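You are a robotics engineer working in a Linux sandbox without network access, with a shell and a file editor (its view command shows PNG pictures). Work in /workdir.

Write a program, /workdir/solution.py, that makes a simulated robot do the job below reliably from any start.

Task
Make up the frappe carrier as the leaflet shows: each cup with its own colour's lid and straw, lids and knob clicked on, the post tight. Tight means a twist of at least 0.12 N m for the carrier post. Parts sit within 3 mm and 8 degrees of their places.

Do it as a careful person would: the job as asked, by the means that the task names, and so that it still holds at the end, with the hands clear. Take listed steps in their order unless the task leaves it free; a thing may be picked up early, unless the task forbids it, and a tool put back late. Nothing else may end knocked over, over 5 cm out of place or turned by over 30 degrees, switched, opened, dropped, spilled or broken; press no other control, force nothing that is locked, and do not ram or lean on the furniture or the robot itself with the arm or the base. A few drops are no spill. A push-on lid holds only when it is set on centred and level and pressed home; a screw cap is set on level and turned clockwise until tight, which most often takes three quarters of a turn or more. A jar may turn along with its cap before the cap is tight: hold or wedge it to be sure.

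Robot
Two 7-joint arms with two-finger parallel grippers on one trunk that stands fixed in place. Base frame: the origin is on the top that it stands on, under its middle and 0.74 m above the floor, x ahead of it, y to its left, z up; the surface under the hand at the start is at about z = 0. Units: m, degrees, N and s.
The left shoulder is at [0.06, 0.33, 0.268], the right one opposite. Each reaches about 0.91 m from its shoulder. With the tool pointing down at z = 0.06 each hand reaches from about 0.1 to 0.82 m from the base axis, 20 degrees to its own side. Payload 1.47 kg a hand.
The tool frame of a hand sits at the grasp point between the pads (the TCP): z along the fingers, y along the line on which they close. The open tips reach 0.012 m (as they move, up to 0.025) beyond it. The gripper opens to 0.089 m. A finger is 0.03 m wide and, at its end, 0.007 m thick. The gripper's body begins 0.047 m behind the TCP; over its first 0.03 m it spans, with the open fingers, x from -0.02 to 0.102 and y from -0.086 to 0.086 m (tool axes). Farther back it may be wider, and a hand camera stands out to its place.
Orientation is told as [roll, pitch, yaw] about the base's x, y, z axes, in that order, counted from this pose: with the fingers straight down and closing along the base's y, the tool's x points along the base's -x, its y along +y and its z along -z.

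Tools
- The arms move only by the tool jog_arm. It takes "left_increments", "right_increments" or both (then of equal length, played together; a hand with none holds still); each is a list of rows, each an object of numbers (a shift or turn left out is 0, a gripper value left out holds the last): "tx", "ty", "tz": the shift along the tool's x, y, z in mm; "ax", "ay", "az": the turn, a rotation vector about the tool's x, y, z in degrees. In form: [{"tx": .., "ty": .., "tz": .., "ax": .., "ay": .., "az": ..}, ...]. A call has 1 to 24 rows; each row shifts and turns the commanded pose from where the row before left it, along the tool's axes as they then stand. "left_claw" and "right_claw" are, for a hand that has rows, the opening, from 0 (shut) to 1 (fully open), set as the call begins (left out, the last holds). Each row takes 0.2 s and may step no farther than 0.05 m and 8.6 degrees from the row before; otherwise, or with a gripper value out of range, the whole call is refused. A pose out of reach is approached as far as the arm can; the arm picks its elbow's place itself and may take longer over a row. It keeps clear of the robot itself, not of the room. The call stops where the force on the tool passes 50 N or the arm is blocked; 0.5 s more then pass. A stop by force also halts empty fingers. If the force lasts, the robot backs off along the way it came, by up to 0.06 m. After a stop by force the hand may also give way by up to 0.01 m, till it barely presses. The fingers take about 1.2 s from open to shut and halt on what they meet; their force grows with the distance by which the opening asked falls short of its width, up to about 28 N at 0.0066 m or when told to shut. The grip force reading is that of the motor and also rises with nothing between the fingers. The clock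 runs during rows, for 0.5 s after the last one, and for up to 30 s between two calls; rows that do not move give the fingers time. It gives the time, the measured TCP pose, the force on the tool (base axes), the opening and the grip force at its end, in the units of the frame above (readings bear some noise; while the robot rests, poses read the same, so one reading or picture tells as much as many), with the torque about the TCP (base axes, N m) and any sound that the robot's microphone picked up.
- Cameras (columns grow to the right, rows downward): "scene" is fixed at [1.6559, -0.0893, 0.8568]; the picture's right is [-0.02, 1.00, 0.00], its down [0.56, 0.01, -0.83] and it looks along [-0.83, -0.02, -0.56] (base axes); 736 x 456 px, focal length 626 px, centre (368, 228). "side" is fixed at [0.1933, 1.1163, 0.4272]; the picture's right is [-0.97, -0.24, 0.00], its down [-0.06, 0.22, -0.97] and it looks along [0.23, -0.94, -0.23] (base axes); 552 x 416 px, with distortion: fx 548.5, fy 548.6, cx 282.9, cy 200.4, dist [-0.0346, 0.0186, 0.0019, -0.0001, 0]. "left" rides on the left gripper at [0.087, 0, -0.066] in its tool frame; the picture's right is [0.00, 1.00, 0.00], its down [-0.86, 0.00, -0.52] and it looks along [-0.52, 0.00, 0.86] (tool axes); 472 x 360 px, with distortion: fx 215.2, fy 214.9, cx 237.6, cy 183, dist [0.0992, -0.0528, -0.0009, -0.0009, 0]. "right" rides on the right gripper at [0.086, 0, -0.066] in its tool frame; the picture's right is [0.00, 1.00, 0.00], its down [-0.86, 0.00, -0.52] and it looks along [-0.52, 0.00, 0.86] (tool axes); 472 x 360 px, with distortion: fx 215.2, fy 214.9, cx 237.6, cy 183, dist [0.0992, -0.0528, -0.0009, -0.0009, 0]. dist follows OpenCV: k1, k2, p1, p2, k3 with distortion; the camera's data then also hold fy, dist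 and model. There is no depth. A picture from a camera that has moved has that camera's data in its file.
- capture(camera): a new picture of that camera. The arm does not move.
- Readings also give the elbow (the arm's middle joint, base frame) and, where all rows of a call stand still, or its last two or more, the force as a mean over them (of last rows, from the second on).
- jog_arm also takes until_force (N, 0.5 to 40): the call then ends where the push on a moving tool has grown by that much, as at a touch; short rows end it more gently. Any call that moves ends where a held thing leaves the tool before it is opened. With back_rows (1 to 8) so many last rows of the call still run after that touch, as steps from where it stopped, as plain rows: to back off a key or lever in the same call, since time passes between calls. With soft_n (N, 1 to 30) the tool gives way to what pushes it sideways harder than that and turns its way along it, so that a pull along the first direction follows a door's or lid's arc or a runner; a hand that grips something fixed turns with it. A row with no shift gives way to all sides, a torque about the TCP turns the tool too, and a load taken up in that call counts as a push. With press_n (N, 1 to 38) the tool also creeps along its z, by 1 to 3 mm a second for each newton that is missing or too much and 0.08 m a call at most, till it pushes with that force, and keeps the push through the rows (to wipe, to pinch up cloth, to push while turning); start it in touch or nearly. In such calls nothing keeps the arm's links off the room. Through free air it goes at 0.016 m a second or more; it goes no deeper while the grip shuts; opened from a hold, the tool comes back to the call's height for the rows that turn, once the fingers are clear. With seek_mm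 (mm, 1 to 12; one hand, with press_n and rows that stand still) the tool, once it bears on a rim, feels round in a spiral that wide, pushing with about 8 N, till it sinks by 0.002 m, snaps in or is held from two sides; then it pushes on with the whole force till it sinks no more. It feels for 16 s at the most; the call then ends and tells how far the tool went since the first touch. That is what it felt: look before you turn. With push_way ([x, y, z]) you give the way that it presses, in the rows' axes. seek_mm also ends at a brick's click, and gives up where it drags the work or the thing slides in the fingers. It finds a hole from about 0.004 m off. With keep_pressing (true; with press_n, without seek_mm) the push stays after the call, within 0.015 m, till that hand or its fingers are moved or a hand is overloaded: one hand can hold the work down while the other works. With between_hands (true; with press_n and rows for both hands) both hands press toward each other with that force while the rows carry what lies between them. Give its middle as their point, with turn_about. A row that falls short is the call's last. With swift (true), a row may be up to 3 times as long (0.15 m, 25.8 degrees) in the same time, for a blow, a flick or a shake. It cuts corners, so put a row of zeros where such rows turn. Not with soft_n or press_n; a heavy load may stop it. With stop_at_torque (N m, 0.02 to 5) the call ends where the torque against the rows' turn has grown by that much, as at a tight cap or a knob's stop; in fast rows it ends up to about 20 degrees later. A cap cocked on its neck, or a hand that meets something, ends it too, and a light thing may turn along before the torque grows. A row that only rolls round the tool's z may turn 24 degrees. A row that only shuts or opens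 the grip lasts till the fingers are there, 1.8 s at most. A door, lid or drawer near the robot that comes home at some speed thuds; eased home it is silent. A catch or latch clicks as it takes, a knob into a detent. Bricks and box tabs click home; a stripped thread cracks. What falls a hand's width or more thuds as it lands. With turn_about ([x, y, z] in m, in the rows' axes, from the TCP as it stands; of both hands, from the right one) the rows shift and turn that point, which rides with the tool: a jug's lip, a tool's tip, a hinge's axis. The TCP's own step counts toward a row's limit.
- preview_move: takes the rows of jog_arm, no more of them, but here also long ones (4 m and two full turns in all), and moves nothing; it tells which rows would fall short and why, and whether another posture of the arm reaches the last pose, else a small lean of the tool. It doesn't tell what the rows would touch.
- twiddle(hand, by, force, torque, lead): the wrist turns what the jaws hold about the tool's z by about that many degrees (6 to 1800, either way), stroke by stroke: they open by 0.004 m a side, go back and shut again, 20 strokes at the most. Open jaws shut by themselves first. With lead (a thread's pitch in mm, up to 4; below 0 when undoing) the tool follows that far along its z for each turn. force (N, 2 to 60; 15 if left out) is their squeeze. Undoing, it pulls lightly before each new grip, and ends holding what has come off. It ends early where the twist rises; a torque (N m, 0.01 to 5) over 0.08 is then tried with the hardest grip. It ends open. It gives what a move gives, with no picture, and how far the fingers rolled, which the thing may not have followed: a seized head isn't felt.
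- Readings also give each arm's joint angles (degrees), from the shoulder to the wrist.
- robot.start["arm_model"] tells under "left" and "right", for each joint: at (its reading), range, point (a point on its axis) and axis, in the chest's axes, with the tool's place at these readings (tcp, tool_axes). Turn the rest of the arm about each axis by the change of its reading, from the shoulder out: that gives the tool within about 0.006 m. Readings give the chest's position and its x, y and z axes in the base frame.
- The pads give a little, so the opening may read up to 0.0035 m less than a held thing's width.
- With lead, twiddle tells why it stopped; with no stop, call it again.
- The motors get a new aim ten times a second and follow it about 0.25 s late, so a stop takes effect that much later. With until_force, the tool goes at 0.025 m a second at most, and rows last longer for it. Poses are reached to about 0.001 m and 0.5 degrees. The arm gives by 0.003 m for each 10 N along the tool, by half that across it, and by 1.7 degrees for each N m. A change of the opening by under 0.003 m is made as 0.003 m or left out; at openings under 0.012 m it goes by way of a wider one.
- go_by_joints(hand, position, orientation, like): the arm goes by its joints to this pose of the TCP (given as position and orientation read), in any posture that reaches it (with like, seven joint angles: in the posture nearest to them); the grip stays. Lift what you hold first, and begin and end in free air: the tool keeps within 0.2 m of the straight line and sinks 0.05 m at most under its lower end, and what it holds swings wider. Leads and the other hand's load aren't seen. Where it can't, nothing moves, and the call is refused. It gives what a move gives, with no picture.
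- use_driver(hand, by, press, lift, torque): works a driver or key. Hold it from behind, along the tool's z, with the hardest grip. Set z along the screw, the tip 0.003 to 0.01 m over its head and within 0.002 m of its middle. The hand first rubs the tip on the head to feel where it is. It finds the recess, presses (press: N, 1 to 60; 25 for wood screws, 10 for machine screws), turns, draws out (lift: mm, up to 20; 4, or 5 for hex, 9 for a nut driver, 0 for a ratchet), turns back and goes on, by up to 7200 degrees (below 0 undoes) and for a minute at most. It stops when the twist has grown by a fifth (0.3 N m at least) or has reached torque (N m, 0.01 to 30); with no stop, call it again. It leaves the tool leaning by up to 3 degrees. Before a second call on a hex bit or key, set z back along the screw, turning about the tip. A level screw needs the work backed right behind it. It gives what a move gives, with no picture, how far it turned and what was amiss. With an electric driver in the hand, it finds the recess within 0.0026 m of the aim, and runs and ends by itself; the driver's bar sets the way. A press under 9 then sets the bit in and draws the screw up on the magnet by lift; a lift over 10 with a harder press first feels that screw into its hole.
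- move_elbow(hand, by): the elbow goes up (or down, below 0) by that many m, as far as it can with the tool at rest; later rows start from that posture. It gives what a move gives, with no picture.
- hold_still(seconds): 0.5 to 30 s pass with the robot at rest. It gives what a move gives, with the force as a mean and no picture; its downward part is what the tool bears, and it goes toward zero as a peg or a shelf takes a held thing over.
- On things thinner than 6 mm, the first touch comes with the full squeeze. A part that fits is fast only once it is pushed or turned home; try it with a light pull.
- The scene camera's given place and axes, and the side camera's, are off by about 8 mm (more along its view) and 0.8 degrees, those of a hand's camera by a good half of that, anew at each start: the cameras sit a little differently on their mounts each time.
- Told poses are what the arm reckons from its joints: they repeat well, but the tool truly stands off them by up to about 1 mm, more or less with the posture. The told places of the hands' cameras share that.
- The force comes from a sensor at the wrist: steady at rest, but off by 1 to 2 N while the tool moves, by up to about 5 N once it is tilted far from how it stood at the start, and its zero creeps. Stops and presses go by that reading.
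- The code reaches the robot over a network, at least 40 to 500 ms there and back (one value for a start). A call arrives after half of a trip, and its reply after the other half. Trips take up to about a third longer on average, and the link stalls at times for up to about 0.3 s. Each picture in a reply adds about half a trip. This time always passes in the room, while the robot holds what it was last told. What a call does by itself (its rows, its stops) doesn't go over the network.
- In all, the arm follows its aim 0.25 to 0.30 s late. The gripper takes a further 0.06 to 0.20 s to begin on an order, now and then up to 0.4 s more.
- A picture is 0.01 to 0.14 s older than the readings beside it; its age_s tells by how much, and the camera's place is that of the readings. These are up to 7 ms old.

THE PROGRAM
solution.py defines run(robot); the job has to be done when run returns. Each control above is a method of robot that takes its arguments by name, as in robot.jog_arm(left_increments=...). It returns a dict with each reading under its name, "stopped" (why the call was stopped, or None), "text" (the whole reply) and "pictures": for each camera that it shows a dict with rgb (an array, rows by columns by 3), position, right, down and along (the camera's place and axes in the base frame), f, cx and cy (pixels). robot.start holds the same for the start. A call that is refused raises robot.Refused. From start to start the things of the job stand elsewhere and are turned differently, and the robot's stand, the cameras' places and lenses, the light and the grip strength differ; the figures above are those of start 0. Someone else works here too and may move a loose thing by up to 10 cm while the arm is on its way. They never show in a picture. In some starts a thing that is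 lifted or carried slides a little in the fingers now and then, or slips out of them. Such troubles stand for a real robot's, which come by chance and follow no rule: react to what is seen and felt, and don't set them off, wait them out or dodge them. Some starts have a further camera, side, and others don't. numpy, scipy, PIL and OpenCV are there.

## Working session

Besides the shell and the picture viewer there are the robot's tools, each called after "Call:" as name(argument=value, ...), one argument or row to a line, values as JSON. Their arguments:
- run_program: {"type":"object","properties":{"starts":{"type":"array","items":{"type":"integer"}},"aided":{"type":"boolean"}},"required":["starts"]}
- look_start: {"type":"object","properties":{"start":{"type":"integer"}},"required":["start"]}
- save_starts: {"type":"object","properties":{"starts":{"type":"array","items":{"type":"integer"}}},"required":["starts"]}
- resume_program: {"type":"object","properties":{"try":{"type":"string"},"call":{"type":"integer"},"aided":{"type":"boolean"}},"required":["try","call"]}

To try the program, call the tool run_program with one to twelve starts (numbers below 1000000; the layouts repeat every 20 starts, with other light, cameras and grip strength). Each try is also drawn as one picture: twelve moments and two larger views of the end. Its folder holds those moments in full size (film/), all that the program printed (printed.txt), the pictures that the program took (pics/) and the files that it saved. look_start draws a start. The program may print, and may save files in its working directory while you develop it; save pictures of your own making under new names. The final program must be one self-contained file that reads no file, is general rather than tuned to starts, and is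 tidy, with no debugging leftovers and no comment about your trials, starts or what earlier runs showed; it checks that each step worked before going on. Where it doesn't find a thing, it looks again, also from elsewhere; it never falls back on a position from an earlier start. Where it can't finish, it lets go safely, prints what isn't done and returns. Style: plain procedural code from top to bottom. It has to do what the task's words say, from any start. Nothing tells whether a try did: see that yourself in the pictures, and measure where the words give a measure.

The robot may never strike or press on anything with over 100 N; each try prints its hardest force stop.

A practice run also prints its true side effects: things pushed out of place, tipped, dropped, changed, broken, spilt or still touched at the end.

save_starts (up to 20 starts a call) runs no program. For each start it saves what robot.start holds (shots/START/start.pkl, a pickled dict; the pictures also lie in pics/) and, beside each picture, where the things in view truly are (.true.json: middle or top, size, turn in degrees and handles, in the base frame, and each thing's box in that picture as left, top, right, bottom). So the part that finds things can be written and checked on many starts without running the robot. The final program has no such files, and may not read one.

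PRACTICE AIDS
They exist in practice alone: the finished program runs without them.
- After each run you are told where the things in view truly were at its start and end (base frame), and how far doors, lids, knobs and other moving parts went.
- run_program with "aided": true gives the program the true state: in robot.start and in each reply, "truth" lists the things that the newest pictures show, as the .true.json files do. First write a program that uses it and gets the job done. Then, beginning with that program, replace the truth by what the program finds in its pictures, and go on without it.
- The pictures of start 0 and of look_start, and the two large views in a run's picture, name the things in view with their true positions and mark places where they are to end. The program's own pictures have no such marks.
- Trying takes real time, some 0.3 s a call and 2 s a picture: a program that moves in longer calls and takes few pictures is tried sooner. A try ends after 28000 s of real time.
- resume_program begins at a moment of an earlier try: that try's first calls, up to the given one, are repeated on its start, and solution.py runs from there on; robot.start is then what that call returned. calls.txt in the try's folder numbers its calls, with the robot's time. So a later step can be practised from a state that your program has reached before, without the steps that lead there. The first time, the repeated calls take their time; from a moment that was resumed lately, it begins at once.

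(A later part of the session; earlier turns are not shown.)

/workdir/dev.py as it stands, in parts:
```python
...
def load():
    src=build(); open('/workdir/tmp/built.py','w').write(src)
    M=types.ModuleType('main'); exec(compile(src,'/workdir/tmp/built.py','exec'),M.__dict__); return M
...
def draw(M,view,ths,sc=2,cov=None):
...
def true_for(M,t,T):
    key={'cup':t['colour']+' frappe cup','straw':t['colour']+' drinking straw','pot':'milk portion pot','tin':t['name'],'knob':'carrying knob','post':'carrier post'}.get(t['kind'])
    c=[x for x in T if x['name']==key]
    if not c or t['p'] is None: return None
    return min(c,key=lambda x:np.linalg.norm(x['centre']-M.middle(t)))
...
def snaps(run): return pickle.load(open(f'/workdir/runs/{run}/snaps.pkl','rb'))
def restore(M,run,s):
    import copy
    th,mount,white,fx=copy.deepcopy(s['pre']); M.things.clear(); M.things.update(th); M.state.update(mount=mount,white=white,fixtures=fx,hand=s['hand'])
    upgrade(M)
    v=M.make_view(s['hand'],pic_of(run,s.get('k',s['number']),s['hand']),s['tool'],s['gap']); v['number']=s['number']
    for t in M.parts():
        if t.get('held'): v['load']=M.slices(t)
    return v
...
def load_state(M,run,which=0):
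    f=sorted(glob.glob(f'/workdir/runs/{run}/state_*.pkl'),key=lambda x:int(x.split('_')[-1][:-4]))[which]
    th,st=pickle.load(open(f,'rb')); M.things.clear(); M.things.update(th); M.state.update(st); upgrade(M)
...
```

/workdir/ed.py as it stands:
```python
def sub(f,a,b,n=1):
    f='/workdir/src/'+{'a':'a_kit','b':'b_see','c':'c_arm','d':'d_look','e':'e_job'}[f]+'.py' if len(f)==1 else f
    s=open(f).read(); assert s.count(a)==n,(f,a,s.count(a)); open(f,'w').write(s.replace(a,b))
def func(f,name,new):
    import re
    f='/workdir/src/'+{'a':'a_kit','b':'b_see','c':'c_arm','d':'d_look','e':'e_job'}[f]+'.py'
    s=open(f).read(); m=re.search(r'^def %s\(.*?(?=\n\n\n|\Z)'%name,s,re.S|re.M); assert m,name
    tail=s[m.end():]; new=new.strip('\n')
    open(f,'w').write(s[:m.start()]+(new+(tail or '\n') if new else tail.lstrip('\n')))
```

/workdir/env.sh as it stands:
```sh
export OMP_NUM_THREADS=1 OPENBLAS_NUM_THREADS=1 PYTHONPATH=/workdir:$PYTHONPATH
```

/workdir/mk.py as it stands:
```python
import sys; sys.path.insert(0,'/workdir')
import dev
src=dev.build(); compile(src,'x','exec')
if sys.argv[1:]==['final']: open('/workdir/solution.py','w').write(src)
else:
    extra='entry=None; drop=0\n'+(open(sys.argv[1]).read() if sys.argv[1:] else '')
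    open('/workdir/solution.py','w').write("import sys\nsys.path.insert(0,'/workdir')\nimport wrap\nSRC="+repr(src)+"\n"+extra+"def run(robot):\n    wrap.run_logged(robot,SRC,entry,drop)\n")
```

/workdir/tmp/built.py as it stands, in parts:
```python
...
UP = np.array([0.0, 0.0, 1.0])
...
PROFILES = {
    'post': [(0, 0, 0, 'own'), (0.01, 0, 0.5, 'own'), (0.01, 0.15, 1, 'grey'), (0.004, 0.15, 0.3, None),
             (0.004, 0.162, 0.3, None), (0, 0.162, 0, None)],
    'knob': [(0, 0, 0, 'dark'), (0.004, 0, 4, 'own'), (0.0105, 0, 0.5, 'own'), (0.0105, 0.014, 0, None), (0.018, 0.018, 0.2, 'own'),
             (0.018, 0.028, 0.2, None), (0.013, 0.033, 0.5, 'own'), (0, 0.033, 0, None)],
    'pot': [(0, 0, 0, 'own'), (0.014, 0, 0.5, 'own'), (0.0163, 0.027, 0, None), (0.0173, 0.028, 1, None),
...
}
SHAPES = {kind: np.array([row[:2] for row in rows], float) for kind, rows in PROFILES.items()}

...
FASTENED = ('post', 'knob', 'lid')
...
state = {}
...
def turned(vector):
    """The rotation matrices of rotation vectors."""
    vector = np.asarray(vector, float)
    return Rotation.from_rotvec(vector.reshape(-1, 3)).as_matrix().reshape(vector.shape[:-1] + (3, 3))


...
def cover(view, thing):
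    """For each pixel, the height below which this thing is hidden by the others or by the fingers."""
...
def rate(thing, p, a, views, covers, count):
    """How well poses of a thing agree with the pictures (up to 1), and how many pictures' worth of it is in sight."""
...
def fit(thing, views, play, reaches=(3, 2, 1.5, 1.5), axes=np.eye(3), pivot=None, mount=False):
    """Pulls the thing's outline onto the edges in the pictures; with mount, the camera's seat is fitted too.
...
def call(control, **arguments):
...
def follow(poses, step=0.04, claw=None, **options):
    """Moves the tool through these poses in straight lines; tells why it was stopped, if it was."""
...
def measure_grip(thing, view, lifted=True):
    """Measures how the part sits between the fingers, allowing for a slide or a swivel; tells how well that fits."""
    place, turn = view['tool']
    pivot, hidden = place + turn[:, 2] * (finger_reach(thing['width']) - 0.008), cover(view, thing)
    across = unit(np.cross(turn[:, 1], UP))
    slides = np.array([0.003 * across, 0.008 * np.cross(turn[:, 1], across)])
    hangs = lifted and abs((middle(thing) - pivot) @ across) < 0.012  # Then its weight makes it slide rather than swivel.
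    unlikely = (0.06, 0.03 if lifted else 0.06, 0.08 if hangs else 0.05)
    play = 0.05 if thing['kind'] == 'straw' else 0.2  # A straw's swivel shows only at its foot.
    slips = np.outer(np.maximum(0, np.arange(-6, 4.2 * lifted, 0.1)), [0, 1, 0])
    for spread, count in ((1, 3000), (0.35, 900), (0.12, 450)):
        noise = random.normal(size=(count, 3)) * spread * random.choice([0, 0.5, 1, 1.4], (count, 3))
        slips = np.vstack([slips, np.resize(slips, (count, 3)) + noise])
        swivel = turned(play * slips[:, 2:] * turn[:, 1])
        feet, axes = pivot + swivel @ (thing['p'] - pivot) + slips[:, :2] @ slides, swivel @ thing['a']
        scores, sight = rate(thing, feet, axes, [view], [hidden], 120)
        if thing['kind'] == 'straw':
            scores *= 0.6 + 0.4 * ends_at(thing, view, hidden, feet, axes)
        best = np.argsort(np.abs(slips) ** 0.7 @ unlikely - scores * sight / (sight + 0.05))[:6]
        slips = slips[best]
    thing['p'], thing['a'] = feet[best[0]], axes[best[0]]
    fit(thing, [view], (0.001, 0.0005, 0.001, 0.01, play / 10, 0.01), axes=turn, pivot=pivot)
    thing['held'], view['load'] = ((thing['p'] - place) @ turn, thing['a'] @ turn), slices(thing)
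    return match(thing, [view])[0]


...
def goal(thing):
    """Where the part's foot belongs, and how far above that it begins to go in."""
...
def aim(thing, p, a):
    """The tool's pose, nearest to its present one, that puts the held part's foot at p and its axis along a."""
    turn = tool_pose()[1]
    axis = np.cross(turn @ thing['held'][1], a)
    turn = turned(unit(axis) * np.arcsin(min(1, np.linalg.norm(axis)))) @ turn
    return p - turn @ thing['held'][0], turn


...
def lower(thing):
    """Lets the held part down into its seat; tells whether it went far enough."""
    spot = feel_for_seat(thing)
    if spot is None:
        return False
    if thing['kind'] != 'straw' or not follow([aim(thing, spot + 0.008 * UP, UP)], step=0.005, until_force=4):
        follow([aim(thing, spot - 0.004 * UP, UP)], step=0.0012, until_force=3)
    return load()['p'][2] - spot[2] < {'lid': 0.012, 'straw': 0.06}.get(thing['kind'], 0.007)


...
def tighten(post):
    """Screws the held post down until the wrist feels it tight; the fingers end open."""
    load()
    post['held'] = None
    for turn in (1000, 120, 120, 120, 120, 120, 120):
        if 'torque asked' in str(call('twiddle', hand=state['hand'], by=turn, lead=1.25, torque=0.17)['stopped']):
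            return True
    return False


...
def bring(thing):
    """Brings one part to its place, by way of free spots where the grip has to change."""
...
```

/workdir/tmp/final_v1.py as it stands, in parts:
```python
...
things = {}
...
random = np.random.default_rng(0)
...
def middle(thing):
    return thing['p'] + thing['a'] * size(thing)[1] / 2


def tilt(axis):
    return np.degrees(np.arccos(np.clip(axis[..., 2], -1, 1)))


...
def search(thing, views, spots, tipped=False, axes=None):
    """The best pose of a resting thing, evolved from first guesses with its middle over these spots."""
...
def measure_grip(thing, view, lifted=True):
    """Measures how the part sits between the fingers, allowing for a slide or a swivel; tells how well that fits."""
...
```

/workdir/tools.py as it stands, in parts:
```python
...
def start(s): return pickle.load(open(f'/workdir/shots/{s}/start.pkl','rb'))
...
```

```bash
cd /workdir; . ./env.sh; ls tmp/*.py | tr '\n' ' '; ls runs/*/snaps.pkl | wc -l; cat > tmp/mg.py <<'E'
# regression of measure_grip: mg.py tag part nparts [kinds]
from dev import *
import re,os
cv2.setNumThreads(1)
tag,part,n=sys.argv[1],int(sys.argv[2]),int(sys.argv[3]); kinds=sys.argv[4].split(',') if sys.argv[4:] else None
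M=load()
if tag.startswith('old'):
    M=types.ModuleType('main'); exec(compile(open('/workdir/tmp/final_v1.py').read(),'v1','exec'),M.__dict__)
runs=sorted(f.split('/')[-2] for f in glob.glob('/workdir/runs/0[12]*/snaps.pkl') if f.split('/')[-2][:3] in('015','017','020'))
out={}; i=0
for run in runs:
    L=open(f'/workdir/runs/{run}/log.txt').read().split('\n')
    first={int(re.search(r' v(\d+)',l).group(1)) for l,m in zip(L,L[1:]) if '= measure_grip' in l and '= grip' in m and re.search(r' v(\d+)',l)}
    for s in snaps(run):
        if s['what']!='measure_grip' or not s['truth']: continue
        kind=s['pre'][0][s['name']]['kind']
        if kinds and kind not in kinds: continue
        i+=1
        if i%n!=part: continue
        v=restore(M,run,s); t=M.things[s['name']]; M.random=np.random.default_rng(1)
        if len(sys.argv)>5:  # sideways error
            d=float(sys.argv[5])*(-1)**i*s['tool'][1][:,1]; t['p']=t['p']+d
        sc=M.measure_grip(t,v,lifted=s['number'] not in first)
        q=true_for(M,t,s['truth'])
        e=(M.middle(t)-q['centre'])@s['tool'][1]*1000 if q else np.full(3,np.nan)
        out[run,s['number']]=(kind,s['number'] in first,sc,e,M.tilt(t['a']),q['tilt'] if q else np.nan,t['held'])
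pickle.dump(out,open(f'/workdir/tmp/mg_{tag}_{part}.pkl','wb'))
E
time (python3 tmp/mg.py oldpost 0 2 post,knob & python3 tmp/mg.py oldpost 1 2 post,knob; wait)
cat > tmp/mgs.py <<'E'
from dev import *
R={tag:{k:v for f in glob.glob(f'/workdir/tmp/mg_{tag}_?.pkl') for k,v in pickle.load(open(f,'rb')).items()} for tag in sys.argv[1:]}
for tag,r in R.items():
    print(tag)
    for kind in sorted({v[0] for v in r.values()}):
        V=[v for v in r.values() if v[0]==kind]; E=np.array([v[3] for v in V]); n=np.linalg.norm(E,axis=1); dt=np.array([abs(v[4]-v[5]) for v in V])
        print('  %-6s n %3d score %.3f min %.2f | rms'%(kind,len(V),np.mean([v[2] for v in V]),min(v[2] for v in V)),np.sqrt(np.nanmean(E**2,0)).round(2),'>3mm',(n>3).sum(),'>5mm',(n>5).sum(),'tilt>3',(dt>3).sum())
tags=list(R)
for k,v in R[tags[-1]].items():
    vs=[R[t][k] for t in tags if k in R[t]]
    if any(np.linalg.norm(x[3])>4 or abs(x[4]-x[5])>4 for x in vs) or np.linalg.norm(vs[0][6][0]-v[6][0])>0.003:
        print(k,v[0],v[1],' | '.join('%.2f %s %.0f/%.0f'%(x[2],x[3].round(1) if np.isfinite(x[3][0]) else (x[6][0]*1000).round(1),x[4],x[5]) for x in vs))
E
python3 tmp/mgs.py oldpost
```

```text
tmp/T.py tmp/T2.py tmp/bench.py tmp/built.py tmp/c1.py tmp/c2.py tmp/c3.py tmp/cal6.py tmp/col.py tmp/dec.py tmp/dec2.py tmp/e1.py tmp/e2.py tmp/e3.py tmp/e4.py tmp/e5.py tmp/e6.py tmp/e7.py tmp/ed1.py tmp/ed2.py tmp/ed3.py tmp/ed4.py tmp/ed5.py tmp/el.py tmp/far.py tmp/final_v1.py tmp/fs.py tmp/g1.py tmp/g2.py tmp/g3.py tmp/g4.py tmp/g5.py tmp/g6.py tmp/g7.py tmp/g8.py tmp/g9.py tmp/h1.py tmp/h2.py tmp/h3.py tmp/h4.py tmp/h5.py tmp/hsv.py tmp/leaf.py tmp/lf.py tmp/lint.py tmp/mast.py tmp/mkb.py tmp/mos.py tmp/mt.py tmp/nw.py tmp/nw2.py tmp/nw3.py tmp/nw4.py tmp/nw5.py tmp/p1.py tmp/p108.py tmp/p2.py tmp/p3.py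 tmp/pl.py tmp/q1.py tmp/q2.py tmp/q3.py tmp/rt.py tmp/s1.py tmp/sh.py tmp/sv.py tmp/sv2.py tmp/sv3.py tmp/t2.py tmp/t3.py tmp/t4.py tmp/t5.py tmp/tr.py tmp/v1.py tmp/v2.py tmp/v3.py tmp/v4.py tmp/v5.py tmp/x.py 63
oldpost
  knob   n  55 score 0.634 min 0.52 | rms [0.72 0.69 0.44] >3mm 0 >5mm 0 tilt>3 1
  post   n  56 score 0.641 min 0.46 | rms [1.04 0.83 0.5 ] >3mm 1 >5mm 0 tilt>3 1
('015_start43', 17) knob True 0.67 [0.1 0.9 1.5] 7/0
('020_start108', 13) post True 0.46 [-4.  -0.3 -0.9] 7/0
real	0m49.018s
user	0m58.207s
sys	0m1.617s
```

```bash
cd /workdir; . ./env.sh; cat > tmp/x.py <<'E'
from ed import *
sub('d',"""    slides = np.array([0.003 * across, 0.008 * np.cross(turn[:, 1], across)])
""","""    slides = np.array([0.003 * across, 0.008 * np.cross(turn[:, 1], across), 0.001 * turn[:, 1]])
""")
sub('d',"unlikely = (0.06, 0.03 if lifted else 0.06, 0.08 if hangs else 0.05)","unlikely = (0.06, 0.03 if lifted else 0.06, 0.02, 0.08 if hangs else 0.05)")
sub('d',"[0, 1, 0])\n    for spread, count in ((1, 3000)","[0, 1, 0, 0])\n    for spread, count in ((1, 3600)")
sub('d',"""        noise = random.normal(size=(count, 3)) * spread * random.choice([0, 0.5, 1, 1.4], (count, 3))
        slips = np.vstack([slips, np.resize(slips, (count, 3)) + noise])
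        swivel = turned(play * slips[:, 2:] * turn[:, 1])
        feet, axes = pivot + swivel @ (thing['p'] - pivot) + slips[:, :2] @ slides, swivel @ thing['a']
""","""        noise = random.normal(size=(count, 4)) * spread * random.choice([0, 0.5, 1, 1.4], (count, 4))
        slips = np.vstack([slips, np.resize(slips, (count, 4)) + noise])
        swivel = turned(play * slips[:, 3:] * turn[:, 1])
        feet, axes = pivot + swivel @ (thing['p'] - pivot) + slips[:, :3] @ slides, swivel @ thing['a']
""")
E
python3 tmp/x.py; time (python3 tmp/mg.py newpost 0 2 post,knob & python3 tmp/mg.py newpost 1 2 post,knob; wait); python3 tmp/mgs.py oldpost newpost;  for t in oldside newside; do python3 tmp/mg.py $t 0 2 post,knob 0.0015 & python3 tmp/mg.py $t 1 2 post,knob 0.0015; wait; done; python3 tmp/mgs.py oldside newside
```

```text
oldpost
  knob   n  55 score 0.634 min 0.52 | rms [0.72 0.69 0.44] >3mm 0 >5mm 0 tilt>3 1
  post   n  56 score 0.641 min 0.46 | rms [1.04 0.83 0.5 ] >3mm 1 >5mm 0 tilt>3 1
newpost
  knob   n  55 score 0.636 min 0.52 | rms [0.76 0.76 0.43] >3mm 0 >5mm 0 tilt>3 0
  post   n  56 score 0.642 min 0.56 | rms [0.9  0.87 3.75] >3mm 1 >5mm 1 tilt>3 0
('015_start43', 17) knob True 0.67 [0.1 0.9 1.5] 7/0 | 0.74 [1.1 1.8 0.9] 0/0
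('020_start108', 13) post True 0.46 [-4.  -0.3 -0.9] 7/0 | 0.58 [ 0.2 -1.  -0.8] 1/0
('017_start73', 22) post False 0.64 [-0.5 -1.2 -0.6] 1/1 | 0.56 [  0.   -1.3 -27.8] 0/1
oldside
  knob   n  55 score 0.610 min 0.38 | rms [0.71 0.75 0.51] >3mm 0 >5mm 0 tilt>3 1
  post   n  56 score 0.609 min 0.40 | rms [2.84 0.77 9.47] >3mm 9 >5mm 8 tilt>3 6
newside
  knob   n  55 score 0.636 min 0.52 | rms [0.75 0.76 0.41] >3mm 0 >5mm 0 tilt>3 0
  post   n  56 score 0.642 min 0.56 | rms [0.9  0.87 3.75] >3mm 1 >5mm 1 tilt>3 0
('015_start43', 13) post True 0.48 [2.9 0.3 0.2] 2/0 | 0.63 [1.4 0.8 0.3] 0/0
('015_start43', 17) knob True 0.51 [ 0.3 -0.9  1.4] 7/0 | 0.73 [1.2 1.8 0.8] 1/0
('015_start45', 14) post False 0.66 [-2.3  0.4 45.9] 1/0 | 0.69 [-2.   0.7 -0.1] 0/0
('015_start50', 14) post False 0.52 [ 0.5  0.  -0.7] 2/0 | 0.70 [-1.3  0.5  0.4] 0/0
('017_start66', 14) post False 0.66 [-1.5  0.7 45.8] 1/0 | 0.68 [-1.   0.9 -0. ] 0/0
('017_start78', 17) post True 0.40 [-11.9  -0.7  -1.4] 18/0 | 0.57 [0.1 1.5 0.3] 1/0
('015_start45', 13) post True 0.53 [-5.2  0.3  0.4] 7/0 | 0.63 [-1.4 -0.3 -0.7] 1/0
('015_start47', 13) post True 0.58 [ 1.1 -0.2 -0.3] 0/0 | 0.61 [ 2.2 -0.4 -0.1] 1/0
('015_start48', 13) post True 0.63 [ 2.3  1.1 -0. ] 2/0 | 0.63 [ 1.1  1.2 -0.5] 0/0
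('015_start49', 13) post True 0.43 [-5.9 -0.3  0.2] 8/1 | 0.66 [ 0.2 -1.5  0.1] 2/1
('015_start50', 13) post True 0.55 [-5.2  0.7  0.2] 7/0 | 0.67 [-1.5  0.3 -0.1] 0/0
('015_start51', 13) post True 0.52 [-1.  -0.  -0.3] 4/1 | 0.60 [ 1.  -0.5 -0.5] 0/1
('017_start72', 13) post True 0.62 [1.3 0.5 0. ] 2/0 | 0.65 [-0.1  0.3 -0. ] 0/0
('017_start73', 22) post False 0.54 [  0.3  -1.  -28.1] 0/1 | 0.56 [ -0.   -1.3 -27.8] 0/1
('017_start74', 13) post True 0.41 [-12.6   1.   -2.3] 20/0 | 0.61 [ 0.2 -1.2 -0.2] 0/0
('020_start108', 14) post False 0.42 [-3.6 -0.4  1.5] 0/7 | 0.62 [ 0.4 -1.5 -0.7] 7/7
real	0m36.487s
user	0m59.599s
sys	0m1.187s
```

```bash
cd /workdir; . ./env.sh; cat > tmp/p2.py <<'E'
from dev import *
M=load(); ims=[]
for run,num in (('017_start73',22),('014_start12',14),('014_start15',22),('015_start45',14),('017_start66',14),('020_start108',15),('017_start79',14)):
    s=[s for s in snaps(run) if s['what']=='measure_grip' and s['number']==num][0]
    v=restore(M,run,s); t=M.things['post']; q=true_for(M,t,s['truth']); M.measure_grip(t,v)
    t['p']=t['p']+t['a']*((np.array(q['centre'])-M.middle(t))@t['a']); M.fit(t,[v],(0.001,0.001,0.001,0.01,0.01,0.01))
    d=np.arange(-0.032,0.0321,0.004); feet=t['p']+d[:,None]*t['a']; ax=np.tile(t['a'],(len(d),1)); h=M.cover(v,t)
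    print(run,num); print('  all',M.rate(t,feet,ax,[v],[h],120)[0].round(2))
    for cut in (0.05,):
        sc,si=M.rate(t,feet,ax,[v],[np.maximum(h,v['tool'][0][2]-cut)],240); print('  top',sc.round(2)); print('  sig',si.round(2))
    ims.append(draw(M,v,[t],3,t)[250:1080,560:880])
cv2.imwrite('tmp/o.png',np.hstack(ims[:5]))
E
python3 tmp/p2.py
```

```text
017_start73 22
  all [0.58 0.58 0.59 0.58 0.57 0.58 0.56 0.55 0.62 0.59 0.56 0.56 0.54 0.54 0.56 0.55 0.54]
  top [0.35 0.38 0.4  0.38 0.4  0.4  0.38 0.39 0.52 0.44 0.44 0.42 0.39 0.41 0.44 0.45 0.45]
  sig [0.28 0.3  0.33 0.35 0.36 0.38 0.4  0.42 0.42 0.43 0.44 0.44 0.45 0.45 0.46 0.47 0.48]
014_start12 14
  all [0.59 0.58 0.6  0.56 0.56 0.56 0.54 0.56 0.64 0.55 0.53 0.51 0.52 0.5  0.5  0.52 0.52]
  top [0.42 0.42 0.44 0.39 0.37 0.39 0.36 0.4  0.59 0.41 0.4  0.39 0.4  0.38 0.37 0.41 0.41]
  sig [0.32 0.34 0.36 0.38 0.39 0.41 0.43 0.45 0.47 0.49 0.51 0.52 0.53 0.55 0.54 0.53 0.53]
014_start15 22
  all [0.64 0.66 0.67 0.63 0.61 0.62 0.62 0.6  0.67 0.6  0.59 0.57 0.56 0.59 0.57 0.58 0.56]
  top [0.43 0.45 0.47 0.43 0.38 0.42 0.41 0.42 0.55 0.46 0.43 0.41 0.41 0.45 0.43 0.43 0.44]
  sig [0.31 0.34 0.36 0.38 0.39 0.41 0.43 0.45 0.47 0.49 0.51 0.52 0.53 0.55 0.57 0.55 0.54]
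015_start45 14
  all [0.62 0.62 0.62 0.63 0.63 0.63 0.64 0.64 0.71 0.64 0.64 0.64 0.68 0.68 0.68 0.68 0.68]
  top [0.45 0.45 0.46 0.47 0.47 0.48 0.5  0.49 0.63 0.51 0.52 0.52 0.61 0.64 0.64 0.64 0.62]
  sig [0.42 0.43 0.45 0.47 0.49 0.51 0.52 0.54 0.54 0.52 0.52 0.46 0.37 0.34 0.34 0.34 0.33]
017_start66 14
  all [0.62 0.62 0.61 0.63 0.62 0.62 0.63 0.61 0.69 0.61 0.62 0.6  0.65 0.67 0.67 0.67 0.67]
  top [0.42 0.43 0.44 0.45 0.45 0.46 0.47 0.46 0.6  0.46 0.5  0.51 0.56 0.59 0.58 0.58 0.58]
  sig [0.41 0.43 0.45 0.47 0.49 0.51 0.52 0.53 0.55 0.52 0.52 0.48 0.39 0.34 0.34 0.34 0.34]
020_start108 15
  all [0.6  0.61 0.59 0.6  0.59 0.59 0.59 0.6  0.66 0.59 0.57 0.57 0.59 0.59 0.64 0.63 0.63]
  top [0.35 0.37 0.38 0.37 0.36 0.38 0.36 0.38 0.54 0.39 0.4  0.39 0.42 0.41 0.47 0.47 0.48]
  sig [0.34 0.34 0.36 0.37 0.38 0.38 0.38 0.4  0.4  0.42 0.42 0.39 0.38 0.29 0.22 0.19 0.19]
017_start79 14
  all [0.53 0.53 0.53 0.54 0.54 0.53 0.53 0.53 0.59 0.53 0.55 0.54 0.57 0.58 0.58 0.57 0.58]
  top [0.4  0.41 0.41 0.43 0.43 0.44 0.45 0.44 0.56 0.43 0.49 0.48 0.54 0.56 0.56 0.57 0.57]
  sig [0.42 0.44 0.45 0.47 0.49 0.51 0.52 0.54 0.56 0.53 0.52 0.47 0.38 0.34 0.34 0.34 0.34]
```

View /workdir/tmp/o.png

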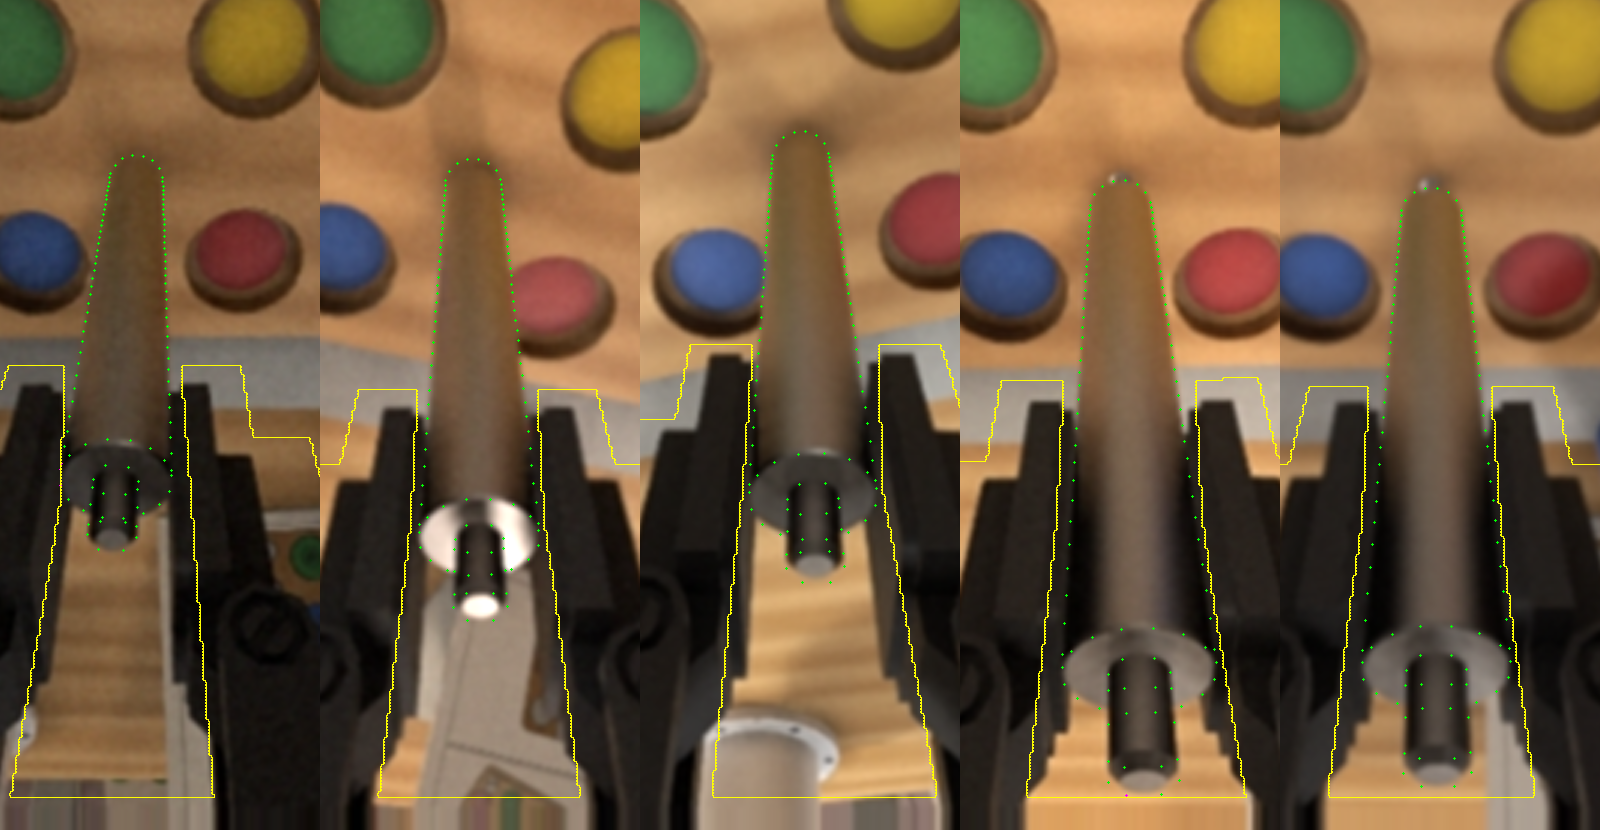

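```bash
cd /workdir; . ./env.sh; cat > tmp/x.py <<'E'
from ed import *
sub('a',"""SHAPES = {kind:""","""PROFILES['post top'] = [(0, 0.146, 0, None), (0.01, 0.146, 0, None), *PROFILES['post'][2:]]
SHAPES = {kind:""")
sub('d',"""        best = np.argsort(np.abs(slips)""","""        if thing['kind'] == 'post':  # Its sides look the same however far it has slid.
            top, shown = rate(dict(thing, kind='post top'), feet, axes, [view], [hidden], 60)
            scores += 0.6 * (top - 0.35) * shown
        best = np.argsort(np.abs(slips)""")
sub('d',"""    fit(thing, [view], (0.001, 0.0005, 0.001, 0.01, play / 10, 0.01), axes=turn, pivot=pivot)""","""    fit(thing, [view], (0.001, 0.0005, 0.001, 0.01, play / 10, 0.01), axes=turn, pivot=pivot)""")
E
python3 tmp/x.py; cat > tmp/p2.py <<'E'
from dev import *
M=load(); ims=[]
for run,num in (('017_start73',22),('014_start12',14),('014_start15',22),('015_start45',14),('017_start66',14),('020_start108',15),('017_start79',14)):
    s=[s for s in snaps(run) if s['what']=='measure_grip' and s['number']==num][0]
    v=restore(M,run,s); t=M.things['post']; q=true_for(M,t,s['truth']); M.measure_grip(t,v)
    print(run,num,((M.middle(t)-q['centre'])*1000).round(1))
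    d=np.arange(-0.032,0.0321,0.004); feet=t['p']+d[:,None]*t['a']; ax=np.tile(t['a'],(len(d),1)); h=M.cover(v,t)
    sc,si=M.rate(dict(t,kind='post top'),feet,ax,[v],[h],60); print('  top',sc.round(2)); print('  sig',si.round(2))
E
python3 tmp/p2.py; sed -i "s/in('015','017','020')/in(os.environ.get('RUNS') or '015,017,020').split(',')/" tmp/mg.py;  export RUNS=013,014,015,017,020; for t in oldpost newpost; do python3 tmp/mg.py $t 0 2 post & python3 tmp/mg.py $t 1 2 post; wait; done; python3 tmp/mg.py newside 0 2 post 0.0015 & python3 tmp/mg.py newside 1 2 post 0.0015; wait;  python3 tmp/mgs.py oldpost newpost newside
```

```text
017_start73 22 [-0.9  0.7  7.3]
  top [0.36 0.32 0.35 0.3  0.28 0.29 0.39 0.34 0.39 0.3  0.23 0.26 0.3  0.35 0.33 0.3  0.34]
  sig [1.   1.   1.   1.   1.   1.   0.95 0.91 0.88 0.88 0.91 0.91 0.88 0.91 0.91 0.83 0.76]
014_start12 14 [-0.3  0.2  0. ]
  top [0.38 0.36 0.35 0.3  0.23 0.22 0.23 0.21 0.5  0.37 0.24 0.18 0.25 0.26 0.2  0.21 0.19]
  sig [1.   1.   1.   1.   1.   1.   1.   1.   1.   1.   1.   1.   1.   1.   0.93 0.85 0.81]
014_start15 22 [-0.5  0.8 -0.9]
  top [0.37 0.38 0.38 0.35 0.31 0.26 0.24 0.26 0.41 0.34 0.29 0.24 0.22 0.29 0.31 0.27 0.26]
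  sig [1.   1.   1.   1.   1.   1.   1.   1.   1.   1.   1.   1.   1.   1.   1.   0.92 0.85]
015_start45 14 [-0.9 -1.9  0. ]
  top [0.3  0.29 0.29 0.3  0.26 0.29 0.31 0.25 0.46 0.4  0.31 0.18 0.16 0.26 0.13 0.13 0.13]
  sig [1.   1.   1.   1.   1.   1.   1.   1.   0.98 0.85 0.81 0.57 0.28 0.09 0.   0.   0.  ]
017_start66 14 [-0.  -1.3  0.1]
  top [0.28 0.29 0.29 0.28 0.27 0.29 0.3  0.24 0.47 0.36 0.31 0.24 0.19 0.16 0.13 0.13 0.13]
  sig [1.   1.   1.   1.   1.   1.   1.   1.   1.   0.9  0.85 0.67 0.38 0.14 0.   0.   0.  ]
020_start108 15 [-1.3  0.7  1.2]
  top [0.23 0.25 0.25 0.22 0.18 0.25 0.21 0.23 0.45 0.4  0.34 0.24 0.32 0.36 0.22 0.22 0.13]
  sig [0.91 0.91 0.91 0.91 0.91 0.91 0.91 0.91 0.91 0.91 0.88 0.76 0.71 0.45 0.26 0.09 0.  ]
017_start79 14 [-1.7 -0.2 -0.2]
  top [0.27 0.28 0.28 0.31 0.28 0.29 0.3  0.24 0.46 0.34 0.31 0.36 0.17 0.21 0.13 0.13 0.13]
  sig [1.   1.   0.98 1.   1.   1.   1.   1.   1.   0.85 0.81 0.62 0.33 0.12 0.   0.   0.  ]
oldpost
  post   n  87 score 0.638 min 0.46 | rms [0.94 0.82 0.48] >3mm 1 >5mm 0 tilt>3 1
newpost
  post   n  87 score 0.641 min 0.56 | rms [0.92 0.85 0.92] >3mm 1 >5mm 1 tilt>3 0
newside
  post   n  87 score 0.642 min 0.56 | rms [0.93 0.85 3.03] >3mm 1 >5mm 1 tilt>3 0
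('020_start107', 13) post True 0.62 [ 0.1 -0.3  0.4] 1/0 | 0.63 [ 1.1 -0.4  1. ] 2/0 | 0.62 [ 1.1 -0.4  0.9] 2/0
('020_start108', 13) post True 0.46 [-4.  -0.3 -0.9] 7/0 | 0.57 [ 1.2 -1.1 -0.2] 1/0 | 0.58 [ 1.2 -1.1 -0.1] 2/0
('014_start14', 13) post False 0.65 [-0.4 -1.3 -0.6] 1/1 | 0.67 [-0.4 -1.3 -1.1] 1/1 | 0.68 [-1.7 -1.5 -1.8] 1/1
('015_start49', 13) post True 0.66 [-1.3 -1.4  0. ] 1/1 | 0.66 [ 0.2 -1.6  0.1] 2/1 | 0.66 [ 0.2 -1.6  0.2] 2/1
('017_start73', 22) post False 0.64 [-0.5 -1.2 -0.6] 1/1 | 0.60 [-0.2 -1.2 -7.3] 0/1 | 0.56 [  0.   -1.3 -27.8] 0/1
```

```bash
cd /workdir; head -30 tmp/e[2-4].py; ls runs/020_start108/*.pkl; grep -h -B2 "= lower" runs/01[57]*/log.txt | grep -A1 "> jog" | grep -v "^--" | awk '/> jog/{s=($0~/STOP/)?"touch":"none"} /= lower/{k=$0; sub(/.*= lower /,"",k); split(k,a," "); n=a[2]; if(n=="milk")n="pot"; else if(n!="post"&&n!="knob")n=a[3]; c[n" "a[1]" "s]++} END{for(k in c)print k,c[k]}' | sort
```

```text
==> tmp/e2.py <==
def entry(M,robot):
    import pickle,numpy as np
    for d in ({'tx':40},{'tx':-40},{'ty':40},{'ty':-40},{'tz':40},{'tz':-40},{'az':8},{'az':-8},{'ay':8},{'ay':-8},{'ax':8},{'ax':-8}):
        r=robot.__class__.__getattr__ and ROB[0].preview_move(right_increments=[d]*3)
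        M.log(d,r['text'][-300:].replace('\n',' | '))
    r=ROB[0].jog_arm(right_increments=[{'az':8}]*6); M.log(r['text'].replace('\n',' | '))
    r=ROB[0].jog_arm(right_increments=[{'ty':30}]*4); M.log(r['text'].replace('\n',' | '))
    r=ROB[0].jog_arm(right_increments=[{'tx':-30}]*4); M.log(r['text'].replace('\n',' | '))
ROB=[]
_r=wrap.run_logged
def rl(robot,s,e): ROB.append(robot); _r(robot,s,e)
wrap.run_logged=rl

==> tmp/e3.py <==
drop=0.9
def entry(M,robot):
    import os
    s=int(os.getcwd().split('start')[-1])
    order={8:['red cup','red lid','red straw'],9:['milk pot 1','sugar tin','knob'][:2],10:['post','knob'],11:['blue cup','blue lid','blue straw']}[s]
    M.next_part=lambda: next((M.things[n] for n in order if not M.things[n]['placed']),None)
    M.run(robot)

==> tmp/e4.py <==
drop=0.5
runs/020_start108/snaps.pkl
runs/020_start108/state_31.pkl
runs/020_start108/state_58.pkl
cup True touch 96
knob True touch 24
lid True touch 93
post False touch 1
post True touch 24
pot True none 7
pot True touch 89
straw False touch 21
straw True none 1
straw True touch 82
tin True touch 45
```

Call:
save_starts(
  starts=[108,107],
)

```text
shots/108: start.pkl, pics/000_scene.true.json, pics/000_right.true.json, pics/000_left.true.json, pics/000_side.true.json
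shots/107: start.pkl, pics/000_scene.true.json, pics/000_right.true.json, pics/000_left.true.json, pics/000_side.true.json
```

```bash
cd /workdir; cat > tmp/x.py <<'E'
from ed import *
sub('e',"""    if thing['kind'] != 'straw' or not follow([aim(thing, spot + 0.008 * UP, UP)], step=0.005, until_force=4):
        follow([aim(thing, spot - 0.004 * UP, UP)], step=0.0012, until_force=3)
    return load()""","""    touched = thing['kind'] == 'straw' and follow([aim(thing, spot + 0.008 * UP, UP)], step=0.005, until_force=4)
    if not touched and not follow([aim(thing, spot - 0.004 * UP, UP)], step=0.0012, until_force=3) and thing['kind'] in FASTENED:
        return False
    return load()""")
sub('e',"""        if 'torque asked' in str(call('twiddle', hand=state['hand'], by=turn, lead=1.25, torque=0.17)['stopped']):
            return True
    return False
""","""        stopped = str(call('twiddle', hand=state['hand'], by=turn, lead=1.25, torque=0.17)['stopped'])
        if 'torque asked' in stopped or 'nothing' in stopped:
            break
    return 'torque asked' in stopped
""")
E
python3 tmp/x.py; cat > tmp/r1.py <<'E'
def entry(M,robot):
    import pickle,numpy as np,dev
    now=robot.start; type(robot).start=pickle.load(open('/workdir/shots/108/start.pkl','rb'))
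    dev.load_state(M,'020_start108',0); M.state.update(robot=robot,reply=now,views=[],hand='right')
    t=M.things['post']; t['p']=M.goal(t)[0]; t.update(gap=0.034,width=0.02,moved=M.state['count'])
    tk=M.take; n=[0]
    def take(t):
        n[0]+=1
        if n[0]>4: raise SystemExit
        return tk(t)
    M.take=take
    try: M.bring(t)
    except SystemExit: pass
E
python3 mk.py tmp/r1.py
```

```text
(no output)
```

Call:
resume_program(
  try="018_start108",
  call=62,
  aided=true,
)

```text
start 108: the program ran to its end; ended at 657 s after 130 calls; force stops 0; side effects: filter jug tipped; filter hopper tipped; cartridge old tipped; filter jug was pushed out of place; filter hopper was pushed out of place; cartridge old was pushed out of place; picture: runs/022_start108/film.png
truly, at the start (base frame, m): red frappe cup middle [0.65, -0.34, 0.058], turned 154.0 degrees; red drinking straw middle [0.235, 0.054, 0.085], turned 135.0 degrees; blue frappe cup middle [0.501, -0.364, 0.058], turned 94.0 degrees; blue drinking straw middle [0.185, 0.105, 0.085], turned 135.0 degrees; yellow frappe cup middle [0.38, -0.34, 0.026], turned 141.0 degrees; yellow drinking straw middle [0.261, 0.029, 0.085], turned 135.0 degrees; green frappe cup middle [0.61, -0.411, 0.058], turned 135.0 degrees; green drinking straw middle [0.21, 0.08, 0.085], turned 135.0 degrees; milk portion pot middle [0.577, -0.006, 0.022], turned -63.0 degrees; milk portion pot middle [0.146, 0.029, 0.022], turned -32.0 degrees; milk portion pot middle [0.42, 0.078, 0.022], turned 153.0 degrees; milk portion pot middle [0.317, 0.161, 0.022], turned 74.0 degrees; coffee tin middle [0.308, 0.088, 0.042], turned 135.0 degrees; sugar tin middle [0.333, 0.023, 0.042], turned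 0.0 degrees; carrier post middle [0.265, -0.074, 0.089], turned 135.0 degrees; carrying knob middle [0.209, 0.004, 0.025], turned -40.0 degrees
truly, at the end (base frame, m): red frappe cup middle [0.65, -0.34, 0.058], turned 154.0 degrees; red drinking straw middle [0.235, 0.055, 0.085], turned 135.0 degrees; blue frappe cup middle [0.501, -0.364, 0.058], turned 94.0 degrees; blue drinking straw middle [0.185, 0.105, 0.085], turned 135.0 degrees; yellow frappe cup middle [0.38, -0.34, 0.026], turned 141.0 degrees; yellow drinking straw middle [0.261, 0.029, 0.085], turned 135.0 degrees; green frappe cup middle [0.61, -0.411, 0.058], turned 135.0 degrees; green drinking straw middle [0.21, 0.08, 0.085], turned 135.0 degrees; milk portion pot middle [0.577, -0.006, 0.022], turned -63.0 degrees; milk portion pot middle [0.146, 0.029, 0.022], turned -32.0 degrees; milk portion pot middle [0.42, 0.078, 0.022], turned 153.0 degrees; milk portion pot middle [0.317, 0.161, 0.022], turned 74.0 degrees; coffee tin middle [0.308, 0.088, 0.042], turned 135.0 degrees; sugar tin middle [0.333, 0.023, 0.042], turned 0.0 degrees; carrier post middle [0.551, -0.079, 0.034], turned -54.0 degrees; carrying knob middle [0.209, 0.004, 0.025], turned -40.0 degrees
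post: the fingers did not close on the post
post: the fingers did not close on the post
post: the fingers did not close on the post
post: the fingers did not close on the post
```

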